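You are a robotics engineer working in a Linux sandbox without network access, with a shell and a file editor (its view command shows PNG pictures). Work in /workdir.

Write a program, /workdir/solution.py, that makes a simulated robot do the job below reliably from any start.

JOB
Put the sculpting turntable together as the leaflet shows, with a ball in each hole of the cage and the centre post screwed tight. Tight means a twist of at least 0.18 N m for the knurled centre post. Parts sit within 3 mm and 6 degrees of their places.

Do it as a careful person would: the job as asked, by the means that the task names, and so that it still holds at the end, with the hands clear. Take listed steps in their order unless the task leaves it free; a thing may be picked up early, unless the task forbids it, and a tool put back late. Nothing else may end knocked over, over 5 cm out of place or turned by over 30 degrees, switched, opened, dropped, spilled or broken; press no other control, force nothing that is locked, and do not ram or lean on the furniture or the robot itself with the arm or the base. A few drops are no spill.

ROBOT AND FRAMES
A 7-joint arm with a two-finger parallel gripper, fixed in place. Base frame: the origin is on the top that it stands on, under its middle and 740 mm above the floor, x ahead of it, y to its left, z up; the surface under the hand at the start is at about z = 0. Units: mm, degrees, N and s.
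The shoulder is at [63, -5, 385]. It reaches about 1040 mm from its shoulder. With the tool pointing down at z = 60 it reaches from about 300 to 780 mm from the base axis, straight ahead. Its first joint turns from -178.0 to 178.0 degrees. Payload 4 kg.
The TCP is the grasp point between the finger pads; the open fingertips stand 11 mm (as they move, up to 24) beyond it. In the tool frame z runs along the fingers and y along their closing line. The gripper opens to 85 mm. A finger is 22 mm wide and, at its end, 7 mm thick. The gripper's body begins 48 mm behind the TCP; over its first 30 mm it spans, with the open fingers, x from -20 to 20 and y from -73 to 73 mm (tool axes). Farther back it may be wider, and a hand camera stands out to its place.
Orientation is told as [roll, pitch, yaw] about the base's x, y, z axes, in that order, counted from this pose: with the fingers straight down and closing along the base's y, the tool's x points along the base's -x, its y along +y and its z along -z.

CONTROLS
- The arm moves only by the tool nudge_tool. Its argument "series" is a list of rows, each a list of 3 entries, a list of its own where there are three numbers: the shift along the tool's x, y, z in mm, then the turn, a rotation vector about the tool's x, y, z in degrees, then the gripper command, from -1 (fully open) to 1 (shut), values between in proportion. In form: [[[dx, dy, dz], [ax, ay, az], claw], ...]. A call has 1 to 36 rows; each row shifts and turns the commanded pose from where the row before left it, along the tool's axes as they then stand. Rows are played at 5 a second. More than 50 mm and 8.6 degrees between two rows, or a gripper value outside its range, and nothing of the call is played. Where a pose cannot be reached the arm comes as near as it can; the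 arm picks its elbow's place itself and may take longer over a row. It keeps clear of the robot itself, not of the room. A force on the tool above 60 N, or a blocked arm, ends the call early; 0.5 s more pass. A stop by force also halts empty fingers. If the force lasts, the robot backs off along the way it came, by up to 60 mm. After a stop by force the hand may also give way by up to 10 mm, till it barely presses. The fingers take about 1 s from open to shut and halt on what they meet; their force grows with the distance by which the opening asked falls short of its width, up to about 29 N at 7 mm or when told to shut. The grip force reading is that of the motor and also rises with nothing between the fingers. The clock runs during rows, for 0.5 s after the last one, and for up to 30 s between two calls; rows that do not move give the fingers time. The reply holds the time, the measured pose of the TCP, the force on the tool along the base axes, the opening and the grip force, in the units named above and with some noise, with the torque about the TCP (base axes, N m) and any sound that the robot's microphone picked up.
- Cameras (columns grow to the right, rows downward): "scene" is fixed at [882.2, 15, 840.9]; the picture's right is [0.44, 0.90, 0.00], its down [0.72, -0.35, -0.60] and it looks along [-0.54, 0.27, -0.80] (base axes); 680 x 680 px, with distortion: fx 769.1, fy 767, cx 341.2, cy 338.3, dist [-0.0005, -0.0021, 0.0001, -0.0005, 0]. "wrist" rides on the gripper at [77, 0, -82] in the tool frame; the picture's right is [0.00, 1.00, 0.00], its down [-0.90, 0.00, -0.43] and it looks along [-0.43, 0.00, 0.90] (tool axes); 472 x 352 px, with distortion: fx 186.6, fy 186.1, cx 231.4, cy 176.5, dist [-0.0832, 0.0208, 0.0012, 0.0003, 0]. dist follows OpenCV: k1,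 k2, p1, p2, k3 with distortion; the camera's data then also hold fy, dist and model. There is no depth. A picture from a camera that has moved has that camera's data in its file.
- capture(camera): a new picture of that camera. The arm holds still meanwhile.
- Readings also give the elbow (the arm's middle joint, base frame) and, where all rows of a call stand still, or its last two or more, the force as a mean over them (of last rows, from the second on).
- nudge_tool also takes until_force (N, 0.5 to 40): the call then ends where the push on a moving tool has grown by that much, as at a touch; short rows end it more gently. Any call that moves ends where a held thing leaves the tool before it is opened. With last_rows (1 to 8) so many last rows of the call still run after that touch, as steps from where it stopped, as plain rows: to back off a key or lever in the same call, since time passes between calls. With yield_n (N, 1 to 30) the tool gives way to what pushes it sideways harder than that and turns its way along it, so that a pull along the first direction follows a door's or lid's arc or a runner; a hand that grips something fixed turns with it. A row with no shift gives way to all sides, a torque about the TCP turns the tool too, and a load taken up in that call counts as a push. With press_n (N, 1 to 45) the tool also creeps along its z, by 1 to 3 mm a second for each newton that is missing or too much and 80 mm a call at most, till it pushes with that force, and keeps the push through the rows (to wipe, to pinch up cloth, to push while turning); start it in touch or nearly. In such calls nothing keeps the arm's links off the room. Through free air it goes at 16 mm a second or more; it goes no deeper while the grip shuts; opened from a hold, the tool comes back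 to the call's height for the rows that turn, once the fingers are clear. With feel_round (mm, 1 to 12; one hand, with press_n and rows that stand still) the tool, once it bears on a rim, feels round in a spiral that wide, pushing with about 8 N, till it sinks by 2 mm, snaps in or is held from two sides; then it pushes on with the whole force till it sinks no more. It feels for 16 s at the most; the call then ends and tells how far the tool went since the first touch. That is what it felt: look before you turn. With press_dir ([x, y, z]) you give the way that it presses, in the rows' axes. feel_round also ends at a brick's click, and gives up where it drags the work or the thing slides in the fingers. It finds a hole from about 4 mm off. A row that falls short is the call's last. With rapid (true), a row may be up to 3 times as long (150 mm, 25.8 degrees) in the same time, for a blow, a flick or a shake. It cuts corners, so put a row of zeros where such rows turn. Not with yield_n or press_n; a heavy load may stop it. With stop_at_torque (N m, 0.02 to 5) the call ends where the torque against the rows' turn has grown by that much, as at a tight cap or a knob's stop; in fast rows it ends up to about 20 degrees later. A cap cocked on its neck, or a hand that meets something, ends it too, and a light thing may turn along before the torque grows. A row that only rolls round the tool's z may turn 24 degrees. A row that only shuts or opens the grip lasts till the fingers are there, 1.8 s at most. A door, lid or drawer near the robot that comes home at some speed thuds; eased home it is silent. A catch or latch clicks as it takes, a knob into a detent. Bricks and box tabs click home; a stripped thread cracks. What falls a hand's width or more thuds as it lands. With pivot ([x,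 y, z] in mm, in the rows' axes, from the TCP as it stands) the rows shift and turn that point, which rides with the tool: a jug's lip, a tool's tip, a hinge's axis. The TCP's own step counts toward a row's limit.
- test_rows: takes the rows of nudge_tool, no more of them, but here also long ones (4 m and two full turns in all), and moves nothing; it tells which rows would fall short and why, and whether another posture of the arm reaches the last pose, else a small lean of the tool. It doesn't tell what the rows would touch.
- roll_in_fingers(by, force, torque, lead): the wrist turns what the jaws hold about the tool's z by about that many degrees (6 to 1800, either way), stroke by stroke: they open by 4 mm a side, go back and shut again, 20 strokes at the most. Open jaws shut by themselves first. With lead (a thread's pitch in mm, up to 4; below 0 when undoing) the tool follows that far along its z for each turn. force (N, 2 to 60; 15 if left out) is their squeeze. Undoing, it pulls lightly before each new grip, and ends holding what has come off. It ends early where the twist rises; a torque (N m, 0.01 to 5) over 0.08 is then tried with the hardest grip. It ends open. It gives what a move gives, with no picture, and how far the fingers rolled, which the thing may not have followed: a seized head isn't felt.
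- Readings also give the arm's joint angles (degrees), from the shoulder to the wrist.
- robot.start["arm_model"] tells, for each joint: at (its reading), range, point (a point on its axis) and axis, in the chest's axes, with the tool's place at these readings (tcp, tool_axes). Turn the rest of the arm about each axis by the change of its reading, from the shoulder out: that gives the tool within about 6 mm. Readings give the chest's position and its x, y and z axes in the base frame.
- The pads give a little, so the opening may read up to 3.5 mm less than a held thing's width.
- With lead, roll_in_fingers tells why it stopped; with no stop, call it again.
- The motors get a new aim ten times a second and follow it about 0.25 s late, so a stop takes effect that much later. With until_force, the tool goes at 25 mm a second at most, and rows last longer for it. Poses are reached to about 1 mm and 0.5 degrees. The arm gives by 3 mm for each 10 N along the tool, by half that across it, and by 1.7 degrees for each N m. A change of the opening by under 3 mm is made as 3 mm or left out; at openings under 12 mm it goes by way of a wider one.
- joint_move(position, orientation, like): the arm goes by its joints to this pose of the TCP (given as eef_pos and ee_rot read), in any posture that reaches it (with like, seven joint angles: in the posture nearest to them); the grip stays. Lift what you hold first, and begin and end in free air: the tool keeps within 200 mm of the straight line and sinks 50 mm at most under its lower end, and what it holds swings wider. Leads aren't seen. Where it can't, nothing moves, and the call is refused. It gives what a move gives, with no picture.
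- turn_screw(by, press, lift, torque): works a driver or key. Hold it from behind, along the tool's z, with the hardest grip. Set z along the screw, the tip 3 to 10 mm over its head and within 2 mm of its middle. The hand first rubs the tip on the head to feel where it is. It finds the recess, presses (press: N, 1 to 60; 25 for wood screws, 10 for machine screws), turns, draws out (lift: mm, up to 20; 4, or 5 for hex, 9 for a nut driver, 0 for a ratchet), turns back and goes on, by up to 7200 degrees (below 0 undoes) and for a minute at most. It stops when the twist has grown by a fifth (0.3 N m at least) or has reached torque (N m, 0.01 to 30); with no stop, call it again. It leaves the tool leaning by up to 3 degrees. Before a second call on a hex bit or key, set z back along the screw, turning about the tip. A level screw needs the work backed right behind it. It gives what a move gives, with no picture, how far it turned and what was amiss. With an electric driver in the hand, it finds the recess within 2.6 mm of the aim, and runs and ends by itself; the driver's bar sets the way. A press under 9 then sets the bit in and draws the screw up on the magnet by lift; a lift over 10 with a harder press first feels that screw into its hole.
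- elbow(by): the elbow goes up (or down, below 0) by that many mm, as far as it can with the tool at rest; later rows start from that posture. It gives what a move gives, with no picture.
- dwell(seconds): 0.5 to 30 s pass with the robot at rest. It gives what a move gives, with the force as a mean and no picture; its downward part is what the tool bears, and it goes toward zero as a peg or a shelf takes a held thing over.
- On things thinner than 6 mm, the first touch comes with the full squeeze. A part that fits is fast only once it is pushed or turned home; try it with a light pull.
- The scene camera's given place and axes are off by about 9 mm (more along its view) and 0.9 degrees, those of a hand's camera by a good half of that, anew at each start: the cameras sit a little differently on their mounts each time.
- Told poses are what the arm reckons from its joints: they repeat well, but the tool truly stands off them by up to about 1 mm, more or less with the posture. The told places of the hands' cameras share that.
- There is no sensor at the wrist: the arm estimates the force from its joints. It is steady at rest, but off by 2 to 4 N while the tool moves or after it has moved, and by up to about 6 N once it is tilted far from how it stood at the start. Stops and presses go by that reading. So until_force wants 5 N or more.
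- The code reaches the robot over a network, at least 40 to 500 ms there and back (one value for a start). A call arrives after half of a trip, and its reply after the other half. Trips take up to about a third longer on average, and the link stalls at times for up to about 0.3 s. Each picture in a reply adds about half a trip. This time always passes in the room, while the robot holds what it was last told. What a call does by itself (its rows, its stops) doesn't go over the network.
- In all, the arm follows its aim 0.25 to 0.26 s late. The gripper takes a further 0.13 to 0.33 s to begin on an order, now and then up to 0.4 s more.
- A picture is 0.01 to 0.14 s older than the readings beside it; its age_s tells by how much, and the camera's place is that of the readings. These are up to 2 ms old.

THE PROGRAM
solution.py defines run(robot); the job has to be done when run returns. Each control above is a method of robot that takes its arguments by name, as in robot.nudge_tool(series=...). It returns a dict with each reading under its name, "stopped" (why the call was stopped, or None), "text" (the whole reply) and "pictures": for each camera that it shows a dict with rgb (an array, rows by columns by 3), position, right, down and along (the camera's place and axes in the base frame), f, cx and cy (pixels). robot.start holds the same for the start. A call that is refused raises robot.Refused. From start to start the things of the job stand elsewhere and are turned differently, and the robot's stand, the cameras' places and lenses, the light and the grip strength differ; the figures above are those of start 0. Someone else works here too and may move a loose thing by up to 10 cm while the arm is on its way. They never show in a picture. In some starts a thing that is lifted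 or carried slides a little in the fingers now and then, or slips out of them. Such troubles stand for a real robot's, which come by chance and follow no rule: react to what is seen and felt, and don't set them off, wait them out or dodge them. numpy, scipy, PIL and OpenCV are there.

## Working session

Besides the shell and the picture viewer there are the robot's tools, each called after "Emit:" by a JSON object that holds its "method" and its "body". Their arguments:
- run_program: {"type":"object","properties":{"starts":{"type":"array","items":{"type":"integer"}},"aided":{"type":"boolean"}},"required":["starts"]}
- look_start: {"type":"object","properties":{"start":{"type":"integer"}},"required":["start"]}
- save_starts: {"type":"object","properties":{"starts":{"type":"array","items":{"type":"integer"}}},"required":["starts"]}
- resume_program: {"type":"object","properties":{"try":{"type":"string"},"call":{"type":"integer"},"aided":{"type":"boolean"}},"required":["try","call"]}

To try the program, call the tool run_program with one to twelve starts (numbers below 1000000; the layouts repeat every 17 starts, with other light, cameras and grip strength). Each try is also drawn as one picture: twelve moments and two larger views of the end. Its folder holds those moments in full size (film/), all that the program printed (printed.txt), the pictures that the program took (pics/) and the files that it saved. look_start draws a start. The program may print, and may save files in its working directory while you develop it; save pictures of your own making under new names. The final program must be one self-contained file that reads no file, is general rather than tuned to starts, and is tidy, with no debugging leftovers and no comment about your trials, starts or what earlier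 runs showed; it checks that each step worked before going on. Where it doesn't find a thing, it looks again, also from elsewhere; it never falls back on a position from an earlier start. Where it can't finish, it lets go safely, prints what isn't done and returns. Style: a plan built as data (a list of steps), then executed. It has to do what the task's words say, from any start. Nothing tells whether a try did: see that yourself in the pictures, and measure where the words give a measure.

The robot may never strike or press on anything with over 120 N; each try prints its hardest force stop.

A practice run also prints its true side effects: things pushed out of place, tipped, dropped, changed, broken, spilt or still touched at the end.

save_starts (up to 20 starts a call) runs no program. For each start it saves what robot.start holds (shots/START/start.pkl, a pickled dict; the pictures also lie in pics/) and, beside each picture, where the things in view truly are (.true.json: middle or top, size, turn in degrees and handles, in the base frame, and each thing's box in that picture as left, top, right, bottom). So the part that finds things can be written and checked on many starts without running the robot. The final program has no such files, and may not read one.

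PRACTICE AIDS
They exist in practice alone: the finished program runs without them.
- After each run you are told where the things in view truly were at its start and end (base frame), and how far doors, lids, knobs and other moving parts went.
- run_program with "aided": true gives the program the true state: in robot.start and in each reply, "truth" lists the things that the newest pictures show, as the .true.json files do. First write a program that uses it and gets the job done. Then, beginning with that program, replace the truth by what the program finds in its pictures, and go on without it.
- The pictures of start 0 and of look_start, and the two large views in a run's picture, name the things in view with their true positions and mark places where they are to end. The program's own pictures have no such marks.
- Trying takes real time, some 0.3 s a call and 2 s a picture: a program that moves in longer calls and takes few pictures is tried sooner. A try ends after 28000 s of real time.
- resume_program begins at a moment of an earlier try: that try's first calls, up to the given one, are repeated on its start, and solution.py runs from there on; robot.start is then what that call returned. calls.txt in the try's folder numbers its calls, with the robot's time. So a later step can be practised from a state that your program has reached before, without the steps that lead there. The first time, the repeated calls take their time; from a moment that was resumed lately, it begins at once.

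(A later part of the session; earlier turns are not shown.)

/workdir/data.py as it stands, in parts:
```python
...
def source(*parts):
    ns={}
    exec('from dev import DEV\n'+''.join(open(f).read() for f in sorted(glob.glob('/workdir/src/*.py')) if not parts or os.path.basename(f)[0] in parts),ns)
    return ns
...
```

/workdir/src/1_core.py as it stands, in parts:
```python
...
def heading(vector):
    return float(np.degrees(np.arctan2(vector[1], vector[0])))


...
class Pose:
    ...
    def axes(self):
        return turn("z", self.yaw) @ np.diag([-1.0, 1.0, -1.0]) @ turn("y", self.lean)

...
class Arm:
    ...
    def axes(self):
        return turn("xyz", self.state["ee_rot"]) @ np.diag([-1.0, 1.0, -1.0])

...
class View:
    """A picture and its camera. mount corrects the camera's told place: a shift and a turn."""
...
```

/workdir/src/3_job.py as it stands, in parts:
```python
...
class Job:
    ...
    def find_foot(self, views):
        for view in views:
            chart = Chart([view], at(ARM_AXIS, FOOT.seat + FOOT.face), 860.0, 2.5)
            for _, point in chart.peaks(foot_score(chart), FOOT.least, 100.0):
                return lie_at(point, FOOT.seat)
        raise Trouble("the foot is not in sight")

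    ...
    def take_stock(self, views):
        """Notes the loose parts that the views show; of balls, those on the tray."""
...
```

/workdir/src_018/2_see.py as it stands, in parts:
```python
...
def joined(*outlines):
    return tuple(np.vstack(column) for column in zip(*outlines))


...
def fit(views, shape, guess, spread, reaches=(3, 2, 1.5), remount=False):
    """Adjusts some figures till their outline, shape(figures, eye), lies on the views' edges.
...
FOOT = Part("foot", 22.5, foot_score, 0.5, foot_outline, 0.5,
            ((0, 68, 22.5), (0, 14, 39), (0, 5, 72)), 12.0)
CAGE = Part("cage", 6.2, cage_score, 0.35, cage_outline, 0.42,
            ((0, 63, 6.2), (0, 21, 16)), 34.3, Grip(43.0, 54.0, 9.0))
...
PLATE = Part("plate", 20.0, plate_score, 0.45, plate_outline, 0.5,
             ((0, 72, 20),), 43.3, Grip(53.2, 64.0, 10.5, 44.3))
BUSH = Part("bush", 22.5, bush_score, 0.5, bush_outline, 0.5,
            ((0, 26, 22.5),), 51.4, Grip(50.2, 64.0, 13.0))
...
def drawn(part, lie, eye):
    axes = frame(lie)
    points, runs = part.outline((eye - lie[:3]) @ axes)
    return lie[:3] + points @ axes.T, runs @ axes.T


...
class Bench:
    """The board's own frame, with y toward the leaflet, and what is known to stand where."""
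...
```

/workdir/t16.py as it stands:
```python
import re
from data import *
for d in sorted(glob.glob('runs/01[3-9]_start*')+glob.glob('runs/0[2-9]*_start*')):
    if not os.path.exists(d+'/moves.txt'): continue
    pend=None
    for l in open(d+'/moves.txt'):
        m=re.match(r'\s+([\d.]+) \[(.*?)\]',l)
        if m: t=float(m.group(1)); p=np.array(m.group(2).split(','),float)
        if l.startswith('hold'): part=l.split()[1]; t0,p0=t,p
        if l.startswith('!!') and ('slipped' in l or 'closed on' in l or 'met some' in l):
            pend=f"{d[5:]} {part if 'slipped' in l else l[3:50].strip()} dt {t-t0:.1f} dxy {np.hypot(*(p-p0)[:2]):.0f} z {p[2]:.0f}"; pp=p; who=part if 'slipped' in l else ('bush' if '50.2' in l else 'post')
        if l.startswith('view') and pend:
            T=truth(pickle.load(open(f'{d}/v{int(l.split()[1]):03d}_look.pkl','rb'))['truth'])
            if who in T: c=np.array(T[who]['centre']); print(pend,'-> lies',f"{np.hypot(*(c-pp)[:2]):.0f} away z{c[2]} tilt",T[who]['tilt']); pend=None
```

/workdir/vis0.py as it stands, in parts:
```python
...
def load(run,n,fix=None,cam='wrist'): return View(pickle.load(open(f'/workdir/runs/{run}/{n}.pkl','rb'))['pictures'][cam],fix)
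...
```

```bash
cd /workdir && cat dev.py data.py build.py lg.sh sm.sh drops.json t13.py t14.py; ls runs | tail -40
```

```text
import pickle,numpy as np,time
np.set_printoptions(suppress=True,linewidth=250)
class Dev:
    log=None; k=0; truth=None; quiet=False; clock=0
    def note(s,*a):
        if s.quiet: return
        if s.log is None: s.log=open('moves.txt','w')
        print(*a,file=s.log,flush=True)
    def reply(s,arm):
        l=arm.state; s.clock=l['clock']
        s.note(' ',l['clock'],l['eef_pos'],l['ee_rot'],'F',l['contact_force'],'Tz',l['torque'][2],'op',l['opening'],'q',np.round(l['joint angles']).astype(int).tolist(),(l['stopped'] or '')[:110],*[(k,v) for k,v in l.items() if v and('sound' in k or 'hear' in k or 'micro' in k)])
    def view(s,name,reply,view,mount):
        s.k+=1; s.truth=reply.get('truth')
        pickle.dump(dict(pic=view.lens,hand=view.hand,mount=np.array(mount),truth=s.truth),open(f'v{s.k:03d}_{name}.pkl','wb'))
        s.note('view',s.k,name)
    def lie(s,name,lie,best,share):
        from scipy.spatial.transform import Rotation
        mid=lie[:3]+Rotation.from_euler('ZYZ',lie[3:],degrees=True).as_matrix()[:,2]*dict(foot=36,cage=8,ball=9.5,plate=10,bush=11.3,post=35)[name]
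        T=[t for t in s.truth or [] if t['name'].endswith(name)]; out=''
        if T:
            t=min(T,key=lambda t:np.linalg.norm(mid-t['centre'])); out=f"ERR {(mid-t['centre']).round(1)} true tilt {t['tilt']} yaw {t['yaw']}"
        s.note('lie',name,lie.round(1),f'match {best:.2f} share {share:.2f}',out)
DEV=Dev()

# forced drops (practice only): drops.json = {start: [[grip width, level distance from the pick], ...]}
import json,os
def _sabotage(s,arm):
    if not hasattr(s,'drops'):
        try: s.drops=json.load(open('/workdir/drops.json')).get(os.getcwd().split('start')[-1],[])
        except Exception: s.drops=[]
        s.origin=None; plain=arm.rows
        def rows(poses):
            R=plain(poses)
            if not arm.load: s.origin=None; return R
            if s.origin is None: s.origin=arm.p
            for drop in s.drops:
                if drop[0]!=arm.load: continue
                for k,q in enumerate(poses):
                    if np.hypot(*(q.p-s.origin)[:2])>drop[1]:
                        s.drops.remove(drop); s.note('FORCED DROP',drop)
                        z=[0,0,0]; o=1-2*(arm.load+12)/85.2
                        return R[:min(k+1,24)]+[[z,z,o]]*4+[[z,z,1.0]]*8
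                break
            return R
        arm.rows=rows
    if not arm.load: s.origin=None
_reply=Dev.reply
def reply(s,arm): _sabotage(s,arm); _reply(s,arm)
Dev.reply=reply
"""dev: offline data access"""
import pickle,glob,json,numpy as np,cv2,os
from PIL import Image
def source(*parts):
    ns={}
    exec('from dev import DEV\n'+''.join(open(f).read() for f in sorted(glob.glob('/workdir/src/*.py')) if not parts or os.path.basename(f)[0] in parts),ns)
    return ns
def truth(lst,T=None):
    T={} if T is None else T; balls=[]
    for t in lst or []:
        n=t['name'].split()[-1]
        if n=='ball': balls.append(t['centre'])
        else: T[n]=t
    if len(balls)>=len(T.get('balls',[])): T['balls']=balls
    return T
def recs(run): return {os.path.basename(f)[5:-4]:pickle.load(open(f,'rb')) for f in sorted(glob.glob(f'/workdir/runs/{run}/v*.pkl'))}
RUNS=[f'011_start{k}' for k in (1,4,5,6,7,10,11,12,13,16)]
def sheet(ims,name='a',cols=3):
    ims=[np.clip(np.dstack([i]*3) if i.ndim==2 else i,0,255).astype(np.uint8) for i in ims]
    h=max(i.shape[0] for i in ims); w=max(i.shape[1] for i in ims)
    rows=(len(ims)+cols-1)//cols; M=np.zeros((h*rows,w*cols,3),np.uint8)
    for j,i in enumerate(ims): M[(j//cols)*h:(j//cols)*h+i.shape[0],(j%cols)*w:(j%cols)*w+i.shape[1]]=i
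    Image.fromarray(M).save(f'/workdir/pics/{name}.png')
def start(i): return pickle.load(open(f'/workdir/shots/{i}/start.pkl','rb'))
def start_truth(i):
    T={}
    for c in ('wrist','scene'): truth(json.load(open(f'/workdir/shots/{i}/pics/000_{c}.true.json'))['things'],T)
    return T
"""dev: build.py [final] -> solution.py"""
import sys,glob
src=''.join(open(f).read() for f in sorted(glob.glob('/workdir/src/*.py')))
if 'final' in sys.argv:
    src=''.join(l for l in src.splitlines(True) if not l.rstrip().endswith('#dev')); assert 'DEV' not in src
else:
    src="import sys; sys.path.insert(0,'/workdir')\nfrom dev import Dev; DEV=Dev()\n"+src
compile(src,'solution.py','exec'); open('/workdir/solution.py','w').write(src); print(len(src.splitlines()),'lines')
#!/bin/bash
# lg.sh RUN PATTERN [N] [SKIP]: compact log from first match
sed -n "/$2/,\$p" /workdir/runs/$1/moves.txt | grep -v '^sighting' | sed -E 's/stopped in row [0-9]+: the force on the tool changed.*/TOUCH/; s/ Tz [-0-9.]+//; s/, /,/g; s/ +/ /g; s/ true tilt/ tilt/; s/match /m/; s/share /s/; s/\[-?0\.[0-9],-?0\.[0-9],/[/' | ( [ -z "$Q" ] && sed -E 's/ q \[[^]]*\]//' || cat ) | tail -n +$((${4:-0}+1)) | head -${3:-30} | cut -c1-${W:-140}
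#!/bin/bash
# summary of runs with prefix $1
for d in /workdir/runs/$1_start*; do echo "$(basename $d): $(grep -c '^view' $d/moves.txt) views; maxq3 $(grep -o 'q \[.*\]' $d/moves.txt | awk -F'[][,]' '{v=$4<0?-$4:$4; if(v>m)m=v; w=$6<0?-$6:$6; if(w>n)n=w} END{print m, "maxq5", n}'); jm $(grep -c joint_move $d/calls.txt)"; grep -v '^Done' $d/printed.txt | cut -c1-150 | uniq -c; done
{"47":[[43.0,65],[50.2,20],[10.0,200]],
 "48":[[43.0,95],[50.2,60],[30.8,90]],
 "52":[[53.2,40],[50.2,80],[30.8,130]],
 "54":[[53.2,90],[10.0,150]],
 "56":[[50.2,130],[10.0,280],[30.8,50]],
 "51":[[43.0,45],[50.2,50],[10.0,250]]}
import sys
from data import *
ims=[]
for a in sys.argv[1:]:
    run,k=a.split(':')
    r=pickle.load(open(glob.glob(f'runs/{run}/v{int(k):03d}_*.pkl')[0],'rb'))
    im=cv2.resize(r['pic']['rgb'],None,fx=1.3,fy=1.3,interpolation=cv2.INTER_CUBIC)
    cv2.putText(im,a,(5,20),0,0.6,(255,0,0),2); ims.append(im)
sheet(ims,'a',3)
import re,sys
from data import *
from multiprocessing import Pool
ns=source('1','2'); globals().update(ns); DEV.quiet=True
def one(d):
    out=[]; step=None; L=open(d+'/moves.txt').readlines()
    b=[l for l in L if l.startswith('board')]
    if not b: return out
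    R=[pickle.load(open(f'{d}/v{k:03d}_look.pkl','rb')) for k in range(1,13)]
    mount=R[-1]['mount']; foot=np.array(truth(R[5]['truth'])['foot']['centre'],float)
    B=Bench([View(r['pic'],mount,r['hand']) for r in R[:4]],lie_at(foot,12))
    for l in L:
        if l.startswith('=='): step=l
        if l.startswith('view'):
            k=int(l.split()[1])
            if not (k in(9,10,11) or 'centre post' in step): continue
            r=pickle.load(open(f'{d}/v{k:03d}_look.pkl','rb')); T=truth(r['truth'])
            v=View(r['pic'],mount,r['hand'])
            if r['hand'][2]<40 and r['hand'][0][2]>60: continue
            ch=Chart([v],at(v.origin,22.),300. if v.origin[2]>250 else 150.,1.5)
            B.loose=[(P,lie_at(T[n]['centre'],12)) for n,P in (('cage',CAGE),('plate',PLATE),('bush',BUSH)) if n in T]+[(BALL,lie_at(c,21)) for c in T['balls']]
            free=B.room(ch.points*(1,1,0),POST)>22
            a=ch.clutter(20)*free; bare=1-ch.share(ch.total(woodiness),7)
            c=np.array(T['post']['centre'],float) if 'post' in T else np.array([9e3,0,0])
            near=np.linalg.norm((ch.points-c)[...,:2],axis=-1)<55
            ok=c[2]<65 and v.shows(v.project(c[None]))[0]
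            out.append((d[5:],k,ok,*[ (s*m).max() for s in (a,a*bare) for m in (near,~near)]))
    return out
if __name__=='__main__':
    O=sum(Pool(6).map(one,sorted(glob.glob('runs/01[57]_start*'))),[])
    pickle.dump(O,open('/tmp/t14.pkl','wb'))
    t=np.array([o[3:] for o in O if o[2]]); f=np.array([o[3:] for o in O])
    print('true old',np.sort(t[:,0])[:25].round(2)); print('true new',np.sort(t[:,2])[:25].round(2),len(t))
    print('false old',np.sort(f[:,1])[-45:].round(2)); print('false new',np.sort(f[:,3])[-45:].round(2),len(f))
    print([ (o[0],o[1],round(o[3],2),round(o[5],2)) for o in O if o[2] and o[5]<0.33])
    print([ (o[0],o[1],round(o[6],2)) for o in O if o[6]>0.3])
015_start0
015_start14
015_start15
015_start2
015_start3
015_start5
015_start8
015_start9
016_start2
017_start10
017_start15
017_start2
017_start4
017_start5
017_start6
017_start7
017_start8
018_start28
018_start29
019_start30
019_start31
019_start33
019_start34
019_start35
019_start36
019_start37
019_start39
019_start40
019_start41
019_start43
019_start44
020_start35
021_start41
022_start33
023_start47
023_start48
023_start51
023_start52
023_start54
023_start56
```

```bash
cd /workdir && sed -n 296,330p src/3_job.py; cp -r src src_023; grep -n 'calibration\|board' runs/0{17,19,23}_start*/moves.txt | cut -c1-170
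```

```text
                    return seen, grip, pose.shifted(shift)
                lie = self.inspect(part, lie) if part is POST else self.nearest(part, [view], lie)
        self.strictness = max(0.85 * self.strictness, 0.7)
        raise Trouble(f"the {part.name} is not to be found")

    def pick(self, part):
        lie, grip, pose = self.approach(part)
        try:
            self.arm.settle(pose.backed(float((pose.p - self.arm.p) @ pose.axes[:, 2])), 0.8)
            if self.arm.feel(pose, 22.0) > 3.0:
                raise Trouble(f"the fingers met something on their way to the {part.name}")
            self.arm.grip(grip.width)
        except Trouble:
            self.arm.fingers(grip.opening)
            self.arm.move(pose.backed(50.0), 60.0)
            self.bench.loose.append((part, lie))
            self.blanks.append(lie)
            raise
        self.blanks, self.strictness, self.lost_at = [], 1.0, None
        self.hold = Hold.seen(part, grip, lie, self.arm)
        DEV.note("hold", part.name, self.hold.offset.round(1), round(self.hold.slant, 1))  #dev
        self.arm.move(self.arm.pose.shifted(25.0 * UP), 40.0)

    # ------------------------------------------------------------ putting a part somewhere

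    def lower(self, goal, within, press=3.0, rounds=0):
        """Brings the held part straight down, feeling round for its hole if it rests too high.

        Returns whether the hand got within so much of the goal.
        """
        self.arm.settle(goal.level(self.arm.pose.p[2]))
        for left in range(rounds, -1, -1):
            self.arm.feel(self.arm.pose.level(goal.p[2] - press))
            DEV.note("short", self.hold.part.name, round(self.arm.p[2] - goal.p[2], 1))  #dev
            if self.arm.p[2] - goal.p[2] < within:
runs/017_start10/moves.txt:19:calibration [-1.13  0.37 -0.09 -0.01 -0.12 -0.07] [430.71 268.39] 0.9392361111111112
runs/017_start10/moves.txt:20:board [431.7 270.8   0.2] 622.9713745117188 302.8815002441406 [430.5 268.9   0.2] 0.8951612903225806
runs/017_start10/moves.txt:62:calibration [-0.93  0.99 -0.35  0.13 -0.22  0.11] [430.76 268.39] 0.9429616087751371
runs/017_start15/moves.txt:19:calibration [ -2.2    3.43 -10.37   0.35  -0.64   2.5 ] [379.77 317.12] 0.9340277777777778
runs/017_start15/moves.txt:20:board [380.4 318.6 178.3] 304.2978820800781 623.4655151367188 [378.9 316.9 178. ] 0.9522546419098143
runs/017_start15/moves.txt:64:calibration [ -3.9    4.02 -10.43   0.49   0.18   0.78] [379.87 317.18] 0.8723163841807909
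runs/017_start2/moves.txt:18:calibration [-2.46  1.51  5.06  0.21 -0.34  1.45] [429.15 268.19] 0.9583333333333334
runs/017_start2/moves.txt:19:board [429.7 270.2 178.6] 300.0404357910156 621.43505859375 [428.4 268.4 178.8] 0.983739837398374
runs/017_start2/moves.txt:63:calibration [-3.49  1.86  5.48  0.32  0.21  0.34] [429.19 268.25] 0.9276366435719784
runs/017_start4/moves.txt:18:calibration [ 7.91 -1.42 11.86 -0.15 -0.31 -0.59] [431.17 316.98] 0.984375
runs/017_start4/moves.txt:19:board [434.2 319.  180. ] 300.0 618.0 [431.5 317.1 180.1] 0.9090909090909091
runs/017_start4/moves.txt:65:calibration [ 8.25 -0.78 12.12  0.04 -0.45 -0.36] [431.22 316.98] 0.962338171832091
runs/017_start5/moves.txt:19:calibration [ 0.67 -1.87 -2.07 -0.38 -0.22  1.62] [380.16 317.21] 0.9305555555555556
runs/017_start5/moves.txt:20:board [381.9 319.2 179.2] 300.15460205078125 620.4555053710938 [380.1 317.5 179.2] 0.8194070080862533
runs/017_start5/moves.txt:66:calibration [ 0.1  -1.04 -2.41 -0.18  0.07  1.02] [380.3 317.2] 0.9333843797856048
runs/017_start6/moves.txt:18:calibration [ 2.    2.44  5.5  -0.39 -0.31  1.21] [430.14 268.76] 0.9635416666666666
runs/017_start6/moves.txt:19:board [431.8 270.9 178.6] 298.9096374511719 619.48486328125 [430.4 268.8 178.6] 0.9230769230769231
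runs/017_start6/moves.txt:59:calibration [ 0.8   2.67  5.57 -0.31  0.3   0.03] [430.07 268.75] 0.9258698940998488
runs/017_start7/moves.txt:18:calibration [ 5.1   0.74  4.12 -0.44  0.49  0.27] [ 266.99 -429.6 ] 0.8958333333333334
runs/017_start7/moves.txt:19:board [ 269.  -428.6   90. ] 614.0 296.0 [ 267.1 -430.1   90. ] 0.6509695290858726
runs/017_start7/moves.txt:62:calibration [ 4.73  2.48  3.13 -0.16  0.61  0.12] [ 267.28 -429.56] 0.8590965602983838
runs/017_start8/moves.txt:19:calibration [-2.03 -3.77 -5.99 -0.48  0.05 -0.61] [379.45 267.31] 0.9583333333333334
runs/017_start8/moves.txt:20:board [368.  269.8   0.2] 649.9593505859375 307.0961608886719 [378.7 267.8   0.1] 0.8970976253298153
runs/017_start8/moves.txt:62:calibration [-1.89 -3.49 -6.02 -0.4  -0.01 -0.49] [379.51 267.34] 0.9538461538461539
runs/019_start30/moves.txt:19:calibration [-0.81 -3.2  -8.03 -0.01 -0.4   0.58] [431.01 267.67] 0.9236111111111112
runs/019_start30/moves.txt:20:board [433.  270.7   0. ] 615.9998779296875 297.99993896484375 [431.5 268.4  -0.3] 0.8652291105121294
runs/019_start30/moves.txt:62:calibration [-0.99 -2.27 -8.44  0.15 -0.31  0.33] [431.05 267.75] 0.9338053097345133
runs/019_start31/moves.txt:18:calibration [-7.29 -2.18  2.04  0.54  0.17 -0.55] [430.   267.59] 0.9461805555555556
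runs/019_start31/moves.txt:19:board [431.5 269.7   1.2] 620.635986328125 300.27685546875 [429.8 268.    1.2] 0.9892183288409704
runs/019_start31/moves.txt:59:calibration [-6.38 -2.21  2.1   0.57 -0.3   0.48] [429.96 267.51] 0.9194805194805195
runs/019_start33/moves.txt:19:calibration [ 2.28  1.34  4.06  0.98 -0.57  0.31] [380.41 317.02] 0.8854166666666666
runs/019_start33/moves.txt:20:board [375.1 319.3 179.4] 303.0479736328125 635.4496459960938 [379.6 317.2 179.2] 0.9702702702702702
runs/019_start33/moves.txt:66:calibration [ 1.66  1.73  4.14  1.07 -0.26 -0.3 ] [380.46 317.05] 0.9342395297575312
runs/019_start34/moves.txt:18:calibration [ 0.53 -0.73 -5.45  0.03  0.13 -1.18] [379.32 317.62] 0.9322916666666666
runs/019_start34/moves.txt:19:board [381.2 322.6   1.6] 615.0359497070312 303.0481872558594 [379.7 317.6   1.4] 0.8123324396782842
runs/019_start34/moves.txt:61:calibration [ 1.51 -0.39 -5.84  0.13 -0.43  0.08] [379.36 317.59] 0.9069526115530958
runs/019_start35/moves.txt:19:calibration [-3.11 -1.79  7.48  0.19 -0.12 -0.09] [431.23 267.69] 0.9513888888888888
runs/019_start35/moves.txt:20:board [431.6 270.  179.8] 302.7925720214844 624.2052612304688 [430.9 268.3 179.9] 0.964769647696477
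runs/019_start35/moves.txt:60:calibration [-3.01 -1.12  7.38  0.35 -0.16 -0.07] [431.29 267.73] 0.9350499615680246
runs/019_start36/moves.txt:19:calibration [ 2.52  3.81  3.71 -0.21 -0.82  0.66] [430.38 266.09] 0.9670138888888888
runs/019_start36/moves.txt:20:board [431.6 268.  178.8] 303.97216796875 625.6482543945312 [430.3 265.8 178.8] 0.9836512261580381
runs/019_start36/moves.txt:60:calibration [ 1.67  3.98  3.91 -0.13 -0.35 -0.26] [430.33 266.07] 0.9468247895944912
runs/019_start37/moves.txt:18:calibration [  2.01   2.79 -15.58  -0.12   0.14  -0.1 ] [429.22 217.55] 0.9479166666666666
runs/019_start37/moves.txt:19:board [422.2 224.5 180. ] 310.0 638.0 [429. 218. 180.] 0.8972972972972973
runs/019_start37/moves.txt:61:calibration [  1.98   3.52 -15.84   0.03   0.13  -0.04] [429.29 217.6 ] 0.9468085106382979
runs/019_start39/moves.txt:18:calibration [ 4.12 -4.81 -5.22  0.14 -0.17  0.11] [380.27 319.46] 0.9670138888888888
runs/019_start39/moves.txt:19:board [382.3 321.5 180. ] 304.0 624.0 [380.7 320.2 179.9] 0.9672131147540983
runs/019_start39/moves.txt:67:calibration [ 4.28 -4.57 -5.27  0.19 -0.21  0.12] [380.29 319.49] 0.9560229445506692
runs/019_start40/moves.txt:19:calibration [ 1.19  0.02 -5.18  0.19  0.3  -0.83] [430.28 269.03] 0.9322916666666666
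runs/019_start40/moves.txt:20:board [430.7 271.    0.7] 624.0513305664062 301.2060546875 [430.1 269.1   0.8] 0.9496021220159151
runs/019_start40/moves.txt:66:calibration [ 1.52  0.11 -5.58  0.24  0.08 -0.27] [430.44 269.05] 0.9353766617429837
runs/019_start41/moves.txt:18:calibration [-1.75 -0.3   9.63 -0.32  0.21  0.36] [ 267.73 -430.04] 0.9340277777777778
runs/019_start41/moves.txt:19:board [ 270.  -427.6   90.3] 299.5281677246094 618.2366333007812 [ 268.2 -429.4   90.3] 0.9088319088319088
runs/019_start41/moves.txt:60:calibration [-1.75 -0.    9.65 -0.25  0.2   0.35] [ 267.73 -430.02] 0.9041385135135135
runs/019_start43/moves.txt:19:calibration [-0.76 -0.72 -3.71  0.26 -0.32 -0.72] [429.85 268.34] 0.9357638888888888
runs/019_start43/moves.txt:20:board [430.4 270.1   0.3] 618.6348876953125 296.5621337890625 [429.4 268.4   0.4] 0.9920424403183024
runs/019_start43/moves.txt:64:calibration [-0.59 -0.38 -3.55  0.37 -0.45 -0.36] [429.88 268.33] 0.9496011602610588
runs/019_start44/moves.txt:18:calibration [10.04 -0.83  6.22 -0.44  0.67 -0.87] [429.86 266.05] 0.9427083333333334
runs/019_start44/moves.txt:19:board [431.3 267.9   0.7] 621.951416015625 299.32659912109375 [429.7 265.9   0.8] 0.8587570621468926
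runs/019_start44/moves.txt:59:calibration [10.41 -0.11  6.61 -0.26  0.4  -0.31] [429.96 266.2 ] 0.9314159292035398
runs/023_start47/moves.txt:19:calibration [-0.98 -4.5  -0.87 -0.78  0.66 -0.35] [430.76 267.82] 0.9392361111111112
runs/023_start47/moves.txt:20:board [432.8 271.8 180. ] 308.0 624.0 [431.  268.1 180.5] 0.8614130434782609
runs/023_start47/moves.txt:58:calibration [-0.79 -3.72 -0.91 -0.58  0.48  0.13] [430.82 267.91] 0.9483870967741935
runs/023_start48/moves.txt:19:calibration [-0.27  1.13 -2.87  0.07  0.38 -0.51] [431.35 267.92] 0.9583333333333334
runs/023_start48/moves.txt:20:board [432.6 269.6   1.4] 622.6054077148438 301.8556823730469 [431.3 267.7   1.5] 0.9243243243243243
runs/023_start48/moves.txt:62:calibration [ 1.24  1.71 -3.    0.19 -0.36  0.86] [431.48 267.97] 0.8968885672937771
runs/023_start51/moves.txt:18:calibration [-3.08 -0.22  9.93 -0.01  0.64 -1.11] [380.75 317.88] 0.9895833333333334
runs/023_start51/moves.txt:19:board [382.6 320.1   0.9] 621.1408081054688 301.3896179199219 [380.2 318.1   0.8] 0.9558011049723757
runs/023_start51/moves.txt:63:calibration [-2.54 -0.11 10.24  0.06  0.26 -0.29] [380.79 317.94] 0.9458378771355871
runs/023_start52/moves.txt:19:calibration [ 4.15 -0.4  -7.99  0.1  -1.14  0.68] [429.38 267.17] 0.9618055555555556
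runs/023_start52/moves.txt:20:board [430.5 269.  178.6] 299.65777587890625 620.7813110351562 [429.1 267.2 178.7] 0.9122340425531915
runs/023_start52/moves.txt:64:calibration [ 3.19  0.19 -7.99  0.27 -0.65 -0.44] [429.5  267.22] 0.914409534127844
runs/023_start54/moves.txt:19:calibration [-3.32 -5.53 -6.79 -0.48 -0.58  1.4 ] [430.   217.83] 0.9427083333333334
runs/023_start54/moves.txt:20:board [422.3 220.4 178.4] 302.8266906738281 639.01513671875 [429.1 217.9 178.3] 0.9646739130434783
runs/023_start54/moves.txt:64:calibration [-5.29 -5.3  -6.38 -0.42  0.22 -0.08] [429.99 217.77] 0.8977433004231312
runs/023_start56/moves.txt:19:calibration [-2.43 -4.02  3.87  0.07  0.96 -2.5 ] [381.15 318.02] 0.90625
runs/023_start56/moves.txt:20:board [384.  320.1   2.4] 616.520263671875 297.69012451171875 [381.6 318.3   2.3] 0.9400544959128065
runs/023_start56/moves.txt:62:calibration [-2.13 -4.21  4.11  0.05  0.82 -2.15] [381.07 318.01] 0.48725868725868726
```

```bash
cd /workdir && cat > t17.py <<'EOF'
import re,sys
from data import *
from multiprocessing import Pool
ns=source(); globals().update(ns); DEV.quiet=True
class J(Job):
    def __init__(s): s.mount=np.zeros(6); s.hold=None
    def calibrate(self, views, parts, reaches, rot):
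        def shape(figures, eye):
            return joined(*[drawn(part, lie, eye) for (part, _), lie in zip(parts, figures.reshape(-1, 6))])
        guess = np.concatenate([lie for _, lie in parts] + [self.mount])
        spread = np.r_[np.tile((25, 25, 0, 0, 0, 0), len(parts)), 25, 25, 25, rot]
        figures, share = fit(views, shape, guess, spread, reaches, remount=True)
        self.share=share
        self.mount = figures[-6:]
        return [(part, lie) for (part, _), lie in zip(parts, figures.reshape(-1, 6))]
def one(d):
    R=[pickle.load(open(f'{d}/v{k:03d}_look.pkl','rb')) for k in range(1,12)]
    j=J(); views=[View(r['pic'],j.mount,r['hand']) for r in R[:8]]
    foot=j.find_foot(views[3:4])
    (_,foot),=j.calibrate(views,[(FOOT,foot)],(14,9,5,3,2),(2.,0,0)); m1=j.mount; s1=j.share
    j.bench=b=Bench(views[:4],foot); a1=heading(b.axes[:,0])
    look=[View(r['pic'],j.mount,r['hand']) for r in R[8:]]
    j.take_stock(look)
    discs=b.built+[e for e in b.loose if e[0] in (CAGE,PLATE,BUSH)]
    j.calibrate(views+look,discs,(6,4,2.5,1.5,1.5),(2.5,2.5,2.5))
    b2=Bench(views[:4],foot)
    old=[l for l in open(d+'/moves.txt') if l.startswith('calibration')][1].split(']')[0][12:]
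    return f"{d[5:]} {s1:.2f} {len(b.loose)} {j.mount.round(2)} {j.share:.2f} board {a1:.1f} {heading(b2.axes[:,0]):.1f} old {old}"
if __name__=='__main__':
    for l in Pool(2).imap(one,sorted(glob.glob('runs/01[79]_start*')+glob.glob('runs/023_start*'))): print(l,flush=True)
EOF
time python3 t17.py
```

```text
017_start10 0.94 10 [-0.92  1.   -0.32  0.13 -0.23  0.11] 0.94 board 0.2 0.0 old [-0.93  0.99 -0.35  0.13 -0.22  0.11
017_start15 0.84 10 [ -3.93   3.96 -10.45   0.48   0.21   0.69] 0.93 board 0.7 -0.0 old [ -3.9    4.02 -10.43   0.49   0.18   0.78
017_start2 0.91 10 [-3.52  1.83  5.5   0.32  0.23  0.29] 0.95 board 0.2 0.1 old [-3.49  1.86  5.48  0.32  0.21  0.34
017_start4 0.87 10 [ 8.28 -0.77 12.11  0.04 -0.46 -0.33] 0.96 board -0.4 -0.2 old [ 8.25 -0.78 12.12  0.04 -0.45 -0.36
017_start5 0.81 10 [-0.04 -1.08 -2.42 -0.19  0.12  0.96] 0.92 board 0.7 -0.0 old [ 0.1  -1.04 -2.41 -0.18  0.07  1.02
017_start6 0.93 10 [ 0.75  2.7   5.59 -0.31  0.32 -0.03] 0.95 board -0.0 0.0 old [ 0.8   2.67  5.57 -0.31  0.3   0.03
017_start7 0.78 10 [ 4.72  2.49  3.14 -0.16  0.61  0.12] 0.86 board -90.0 -89.9 old [ 4.73  2.48  3.13 -0.16  0.61  0.12
017_start8 0.96 10 [-1.9  -3.44 -6.03 -0.39 -0.02 -0.45] 0.95 board -0.4 -0.1 old [-1.89 -3.49 -6.02 -0.4  -0.01 -0.49
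019_start30 0.92 10 [-1.06 -2.29 -8.43  0.14 -0.29  0.29] 0.93 board 0.4 0.0 old [-0.99 -2.27 -8.44  0.15 -0.31  0.33
019_start31 0.95 10 [-6.35 -2.16  2.13  0.58 -0.32  0.5 ] 0.94 board 0.7 0.1 old [-6.38 -2.21  2.1   0.57 -0.3   0.48
019_start33 0.86 10 [ 1.64  1.73  4.15  1.07 -0.26 -0.31] 0.93 board -0.2 -0.1 old [ 1.66  1.73  4.14  1.07 -0.26 -0.3 
019_start34 0.89 10 [ 1.6  -0.36 -5.87  0.14 -0.45  0.11] 0.94 board 0.2 -0.0 old [ 1.51 -0.39 -5.84  0.13 -0.43  0.08
019_start35 0.94 10 [-3.03 -1.11  7.38  0.35 -0.15 -0.07] 0.94 board -0.1 -0.1 old [-3.01 -1.12  7.38  0.35 -0.16 -0.07
019_start36 0.91 10 [ 1.66  3.96  3.94 -0.14 -0.34 -0.29] 0.96 board -0.2 -0.1 old [ 1.67  3.98  3.91 -0.13 -0.35 -0.26
019_start37 0.95 10 [  1.95   3.53 -15.83   0.03   0.13  -0.03] 0.95 board -0.1 -0.0 old [  1.98   3.52 -15.84   0.03   0.13  -0.04
019_start39 0.96 10 [ 4.28 -4.58 -5.26  0.19 -0.21  0.12] 0.96 board 0.1 -0.1 old [ 4.28 -4.57 -5.27  0.19 -0.21  0.12
019_start40 0.94 10 [ 1.68  0.13 -5.61  0.24  0.03 -0.22] 0.94 board -0.1 0.1 old [ 1.52  0.11 -5.58  0.24  0.08 -0.27
019_start41 0.90 10 [-1.8  -0.02  9.66 -0.25  0.21  0.34] 0.90 board -89.6 -89.7 old [-1.75 -0.    9.65 -0.25  0.2   0.35
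019_start43 0.86 10 [-0.58 -0.34 -3.57  0.38 -0.47 -0.31] 0.96 board -0.0 -0.1 old [-0.59 -0.38 -3.55  0.37 -0.45 -0.36
019_start44 0.91 10 [10.51 -0.12  6.65 -0.26  0.36 -0.24] 0.93 board -0.2 0.1 old [10.41 -0.11  6.61 -0.26  0.4  -0.31
023_start47 0.89 10 [-0.74 -3.74 -0.91 -0.58  0.46  0.16] 0.95 board 0.0 -0.0 old [-0.79 -3.72 -0.91 -0.58  0.48  0.13
023_start48 0.95 10 [ 1.28  1.66 -2.98  0.19 -0.36  0.84] 0.93 board 0.8 -0.1 old [ 1.24  1.71 -3.    0.19 -0.36  0.86
023_start51 0.97 10 [-2.48 -0.08 10.27  0.07  0.23 -0.24] 0.96 board -0.4 -0.1 old [-2.54 -0.11 10.24  0.06  0.26 -0.29
023_start52 0.76 10 [ 3.14  0.18 -8.02  0.27 -0.63 -0.48] 0.96 board -0.1 -0.0 old [ 3.19  0.19 -7.99  0.27 -0.65 -0.44
023_start54 0.93 10 [-5.34 -5.46 -6.39 -0.45  0.24 -0.12] 0.94 board -0.1 0.1 old [-5.29 -5.3  -6.38 -0.42  0.22 -0.08
023_start56 0.89 10 [-0.35 -3.66  3.69  0.19 -0.1  -0.21] 0.92 board -0.4 -0.2 old [-2.13 -4.21  4.11  0.05  0.82 -2.15
real	3m25.742s
user	6m35.139s
sys	0m7.959s
```

```bash
cd /workdir && python3 t13.py 023_start47:13 023_start48:13 023_start54:35 023_start52:42 023_start51:42 023_start51:91 && python3 - <<'EOF'
from data import *
for a in "023_start47:13 023_start48:13 023_start54:35 023_start52:42 023_start51:42 023_start51:91".split():
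    run,k=a.split(':')
    r=pickle.load(open(glob.glob(f'runs/{run}/v{int(k):03d}_*.pkl')[0],'rb'))
    print(a, r['hand'][0].round(), [(t['name'].split()[-1],t['centre'],t['tilt'],t['yaw']) for t in r['truth'] if t['name'].split()[-1] in('foot','cage','plate','bush','post')])
print(r['truth'][0])
EOF
```

```text
023_start47:13 [402. 248. 139.] [('cage', [320.0, 230.0, 32.0], 11, -11.0), ('plate', [635.0, 333.0, 22.0], 0, 0.0), ('bush', [449.0, 387.0, 23.0], 0, -146.0), ('post', [189.0, 410.0, 20.0], 109, 86.0), ('foot', [430.0, 268.0, 48.0], 0, 0.0)]
023_start48:13 [403. 247. 140.] [('cage', [345.0, 228.0, 34.0], 14, -14.0), ('plate', [635.0, 333.0, 22.0], 0, 0.0), ('bush', [312.0, 345.0, 23.0], 0, 178.0), ('post', [200.0, 397.0, 23.0], 100, 49.0), ('foot', [430.0, 268.0, 48.0], 0, 0.0)]
023_start54:35 [400. 200. 140.] [('cage', [430.0, 218.0, 42.0], 0, -12.0), ('plate', [515.0, 252.0, 41.0], 16, 160.0), ('bush', [396.0, 341.0, 23.0], 0, 104.0), ('post', [129.0, 311.0, 17.0], 88, 159.0), ('foot', [430.0, 218.0, 48.0], 0, 0.0)]
023_start52:42 [403. 232. 140.] [('cage', [431.0, 267.0, 42.0], 0, -15.0), ('plate', [433.0, 251.0, 55.0], 6, 1.0), ('bush', [348.0, 287.0, 31.0], 34, -10.0), ('post', [170.0, 317.0, 23.0], 100, 152.0), ('foot', [430.0, 268.0, 48.0], 0, 0.0)]
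023_start51:42 [357. 293. 140.] [('cage', [381.0, 318.0, 42.0], 0, -24.0), ('plate', [383.0, 315.0, 53.0], 0, -7.0), ('bush', [319.0, 379.0, 31.0], 39, -11.0), ('post', [115.0, 451.0, 23.0], 100, 42.0), ('foot', [380.0, 318.0, 48.0], 0, 0.0)]
023_start51:91 [318. 426. 100.] [('cage', [378.0, 319.0, 42.0], 0, -23.0), ('plate', [378.0, 319.0, 53.0], 0, -7.0), ('bush', [377.0, 318.0, 62.0], 0, -113.0), ('post', [349.0, 429.0, 23.0], 100, 85.0), ('foot', [377.0, 319.0, 48.0], 0, 0.0)]
{'name': 'white ball cage', 'centre': [378.0, 319.0, 42.0], 'size': [124.0, 126.0, 16.0], 'yaw': -23.0, 'tilt': 0, 'foot_top_z': [34.0, 50.0]}
```

View /workdir/pics/a.png

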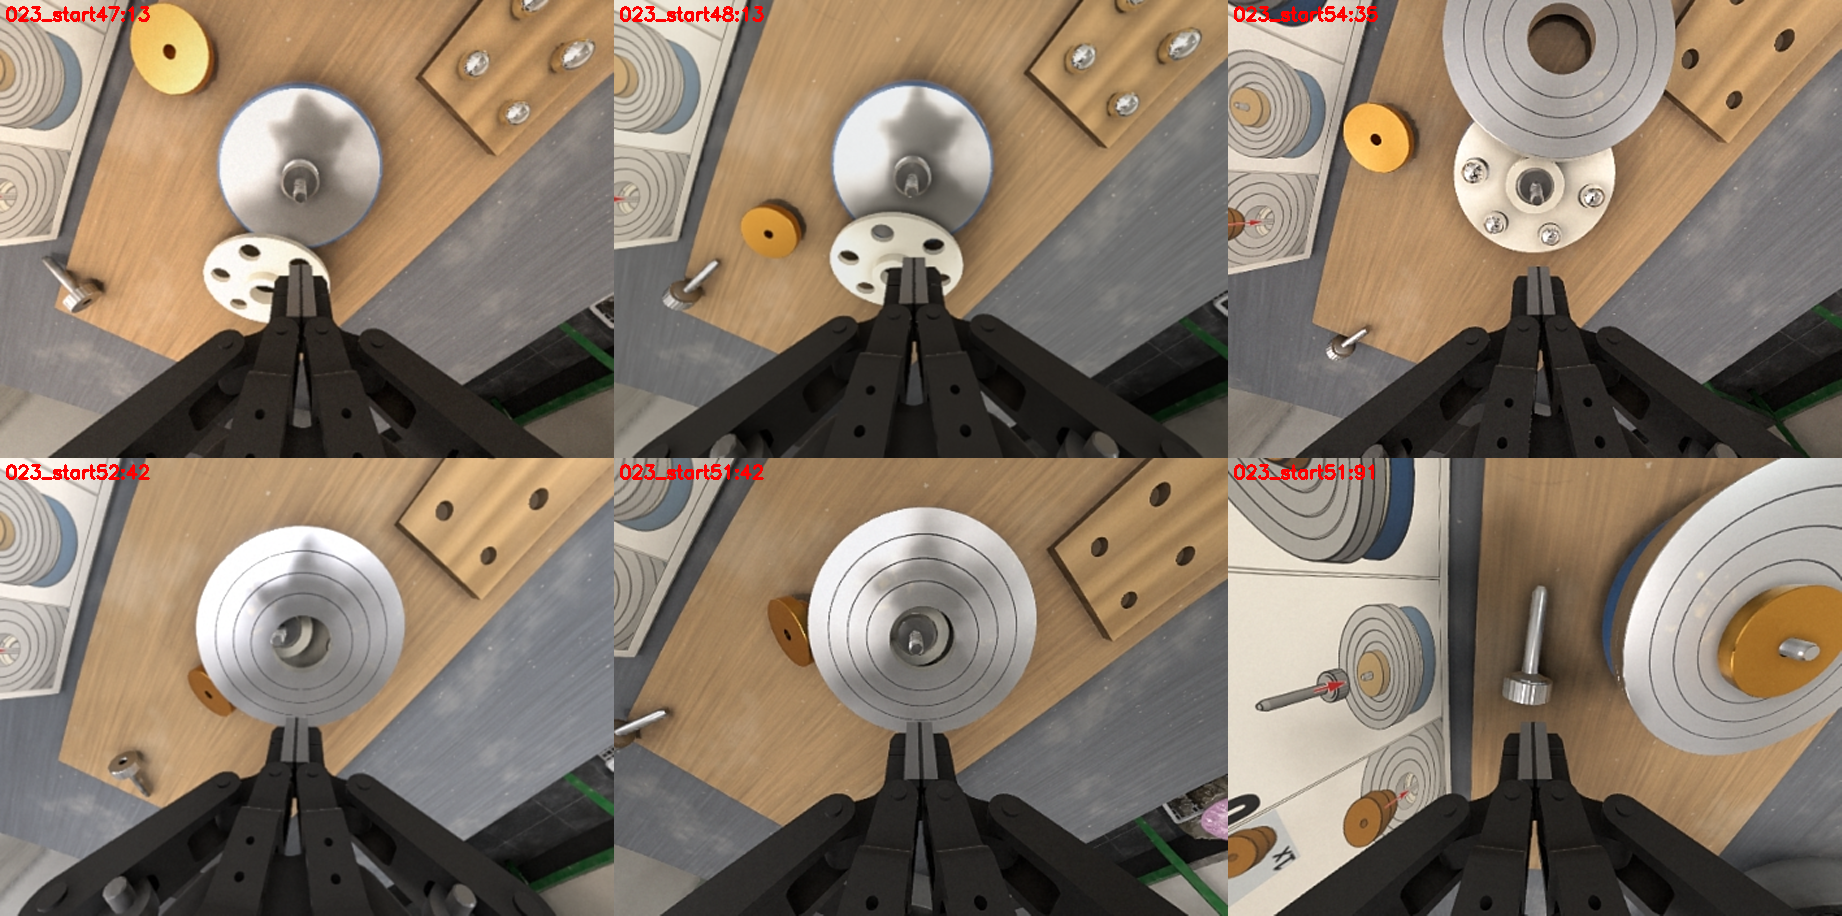

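```bash
cd /workdir; python3 - <<'EOF'
from data import *
for run,a,b in (("023_start47",12,24),("023_start48",12,24),("023_start54",34,46),("023_start52",36,52),("023_start51",41,52),("023_start56",40,48)):
    print(run,[ (k,*pickle.load(open(f'runs/{run}/v{k:03d}_look.pkl','rb'))['hand'][0].round().astype(int).tolist()) for k in range(a,b)])
EOF
python3 t16.py 2>&1 | tail -30
```

```text
023_start47 [(12, 246, 223, 72), (13, 402, 248, 139), (14, 434, 233, 140), (15, 399, 283, 140), (16, 306, 218, 220), (17, 321, 230, 72), (18, 318, 231, 73), (19, 415, 218, 220), (20, 316, 230, 72), (21, 173, 276, 220), (22, 324, 228, 72), (23, 317, 230, 73)]
023_start48 [(12, 248, 225, 71), (13, 403, 247, 140), (14, 435, 234, 141), (15, 400, 283, 141), (16, 332, 217, 221), (17, 416, 217, 221), (18, 342, 227, 72), (19, 173, 273, 220), (20, 325, 49, 220), (21, 663, 265, 219), (22, 31, 338, 220), (23, 617, 21, 220)]
023_start54 [(34, 598, 325, 74), (35, 400, 200, 140), (36, 430, 183, 140), (37, 400, 236, 141), (38, 479, 250, 221), (39, 409, 170, 220), (40, 660, 204, 219), (41, 175, 245, 220), (42, 602, -36, 220), (43, 699, 168, 220), (44, 330, -10, 220), (45, 34, 311, 221)]
023_start52 [(36, 397, 282, 140), (37, 548, 332, 220), (38, 555, 351, 74), (39, 372, 226, 140), (40, 401, 247, 140), (41, 290, 349, 77), (42, 403, 232, 140), (43, 434, 218, 140), (44, 399, 268, 140), (45, 326, 272, 221), (46, 342, 289, 78), (47, 411, 216, 221), (48, 172, 285, 220), (49, 350, 285, 77), (50, 322, 67, 220), (51, 33, 356, 220)]
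023_start51 [(41, 296, 436, 78), (42, 357, 293, 140), (43, 390, 284, 140), (44, 348, 328, 141), (45, 305, 371, 220), (46, 313, 382, 77), (47, 366, 264, 220), (48, 125, 324, 220), (49, 318, 382, 78), (50, 613, 311, 218), (51, 282, 154, 220)]
023_start56 [(40, 337, 332, 95), (41, 344, 336, 140), (42, 559, 416, 76), (43, 562, 419, 73), (44, 332, 269, 140), (45, 356, 293, 141), (46, 182, 426, 77), (47, 188, 423, 77)]
015_start9 post dt 5.6 dxy 122 z 140 -> lies 56 away z23.0 tilt 100
017_start2 post dt 4.8 dxy 49 z 140 -> lies 60 away z23.0 tilt 100
017_start6 post dt 3.0 dxy 0 z 140 -> lies 86 away z11.0 tilt 100
017_start6 post dt 3.3 dxy 1 z 140 -> lies 58 away z29.0 tilt 113
019_start30 post dt 3.4 dxy 1 z 141 -> lies 1 away z23.0 tilt 100
019_start33 bush dt 3.6 dxy 3 z 140 -> lies 3 away z23.0 tilt 0
019_start33 post dt 4.7 dxy 96 z 139 -> lies 127 away z17.0 tilt 113
019_start33 post dt 3.3 dxy 1 z 140 -> lies 2 away z59.0 tilt 0
019_start37 cage dt 2.4 dxy 1 z 72 -> lies 1 away z20.0 tilt 0
019_start40 post dt 6.4 dxy 105 z 140 -> lies 65 away z23.0 tilt 100
019_start40 post dt 1.5 dxy 0 z 73 -> lies 133 away z47.0 tilt 0
019_start41 post dt 3.1 dxy 1 z 140 -> lies 2 away z59.0 tilt 0
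019_start43 the fingers closed on 0.0 mm, not on 50.2 mm dt 39.9 dxy 313 z 96 -> lies 69 away z23.0 tilt 0
023_start47 cage dt 8.3 dxy 75 z 140 -> lies 1 away z32.0 tilt 11
023_start47 the fingers met something on their way to the c dt 67.6 dxy 71 z 93 -> lies 220 away z20.0 tilt 109
023_start47 the fingers met something on their way to the c dt 108.4 dxy 73 z 93 -> lies 222 away z20.0 tilt 109
023_start47 the fingers met something on their way to the c dt 181.8 dxy 72 z 92 -> lies 220 away z20.0 tilt 109
023_start47 the fingers met something on their way to the c dt 247.1 dxy 70 z 94 -> lies 219 away z20.0 tilt 109
023_start47 the fingers met something on their way to the c dt 309.4 dxy 70 z 91 -> lies 217 away z20.0 tilt 109
023_start47 the fingers met something on their way to the c dt 378.6 dxy 70 z 93 -> lies 214 away z20.0 tilt 107
023_start47 the fingers met something on their way to the c dt 442.5 dxy 71 z 93 -> lies 215 away z20.0 tilt 107
023_start48 cage dt 8.2 dxy 102 z 140 -> lies 3 away z34.0 tilt 14
023_start51 cage dt 8.0 dxy 52 z 140 -> lies 1 away z20.0 tilt 0
023_start51 bush dt 8.1 dxy 52 z 140 -> lies 9 away z31.0 tilt 39
023_start51 post dt 9.4 dxy 255 z 141 -> lies 31 away z23.0 tilt 100
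023_start52 plate dt 8.9 dxy 56 z 140 -> lies 34 away z22.0 tilt 0
023_start52 plate dt 9.4 dxy 159 z 140 -> lies 59 away z55.0 tilt 6
023_start52 bush dt 9.0 dxy 83 z 140 -> lies 8 away z31.0 tilt 34
023_start54 plate dt 8.9 dxy 119 z 140 -> lies 21 away z41.0 tilt 16
023_start56 bush dt 8.9 dxy 135 z 140 -> lies 37 away z23.0 tilt 0
```

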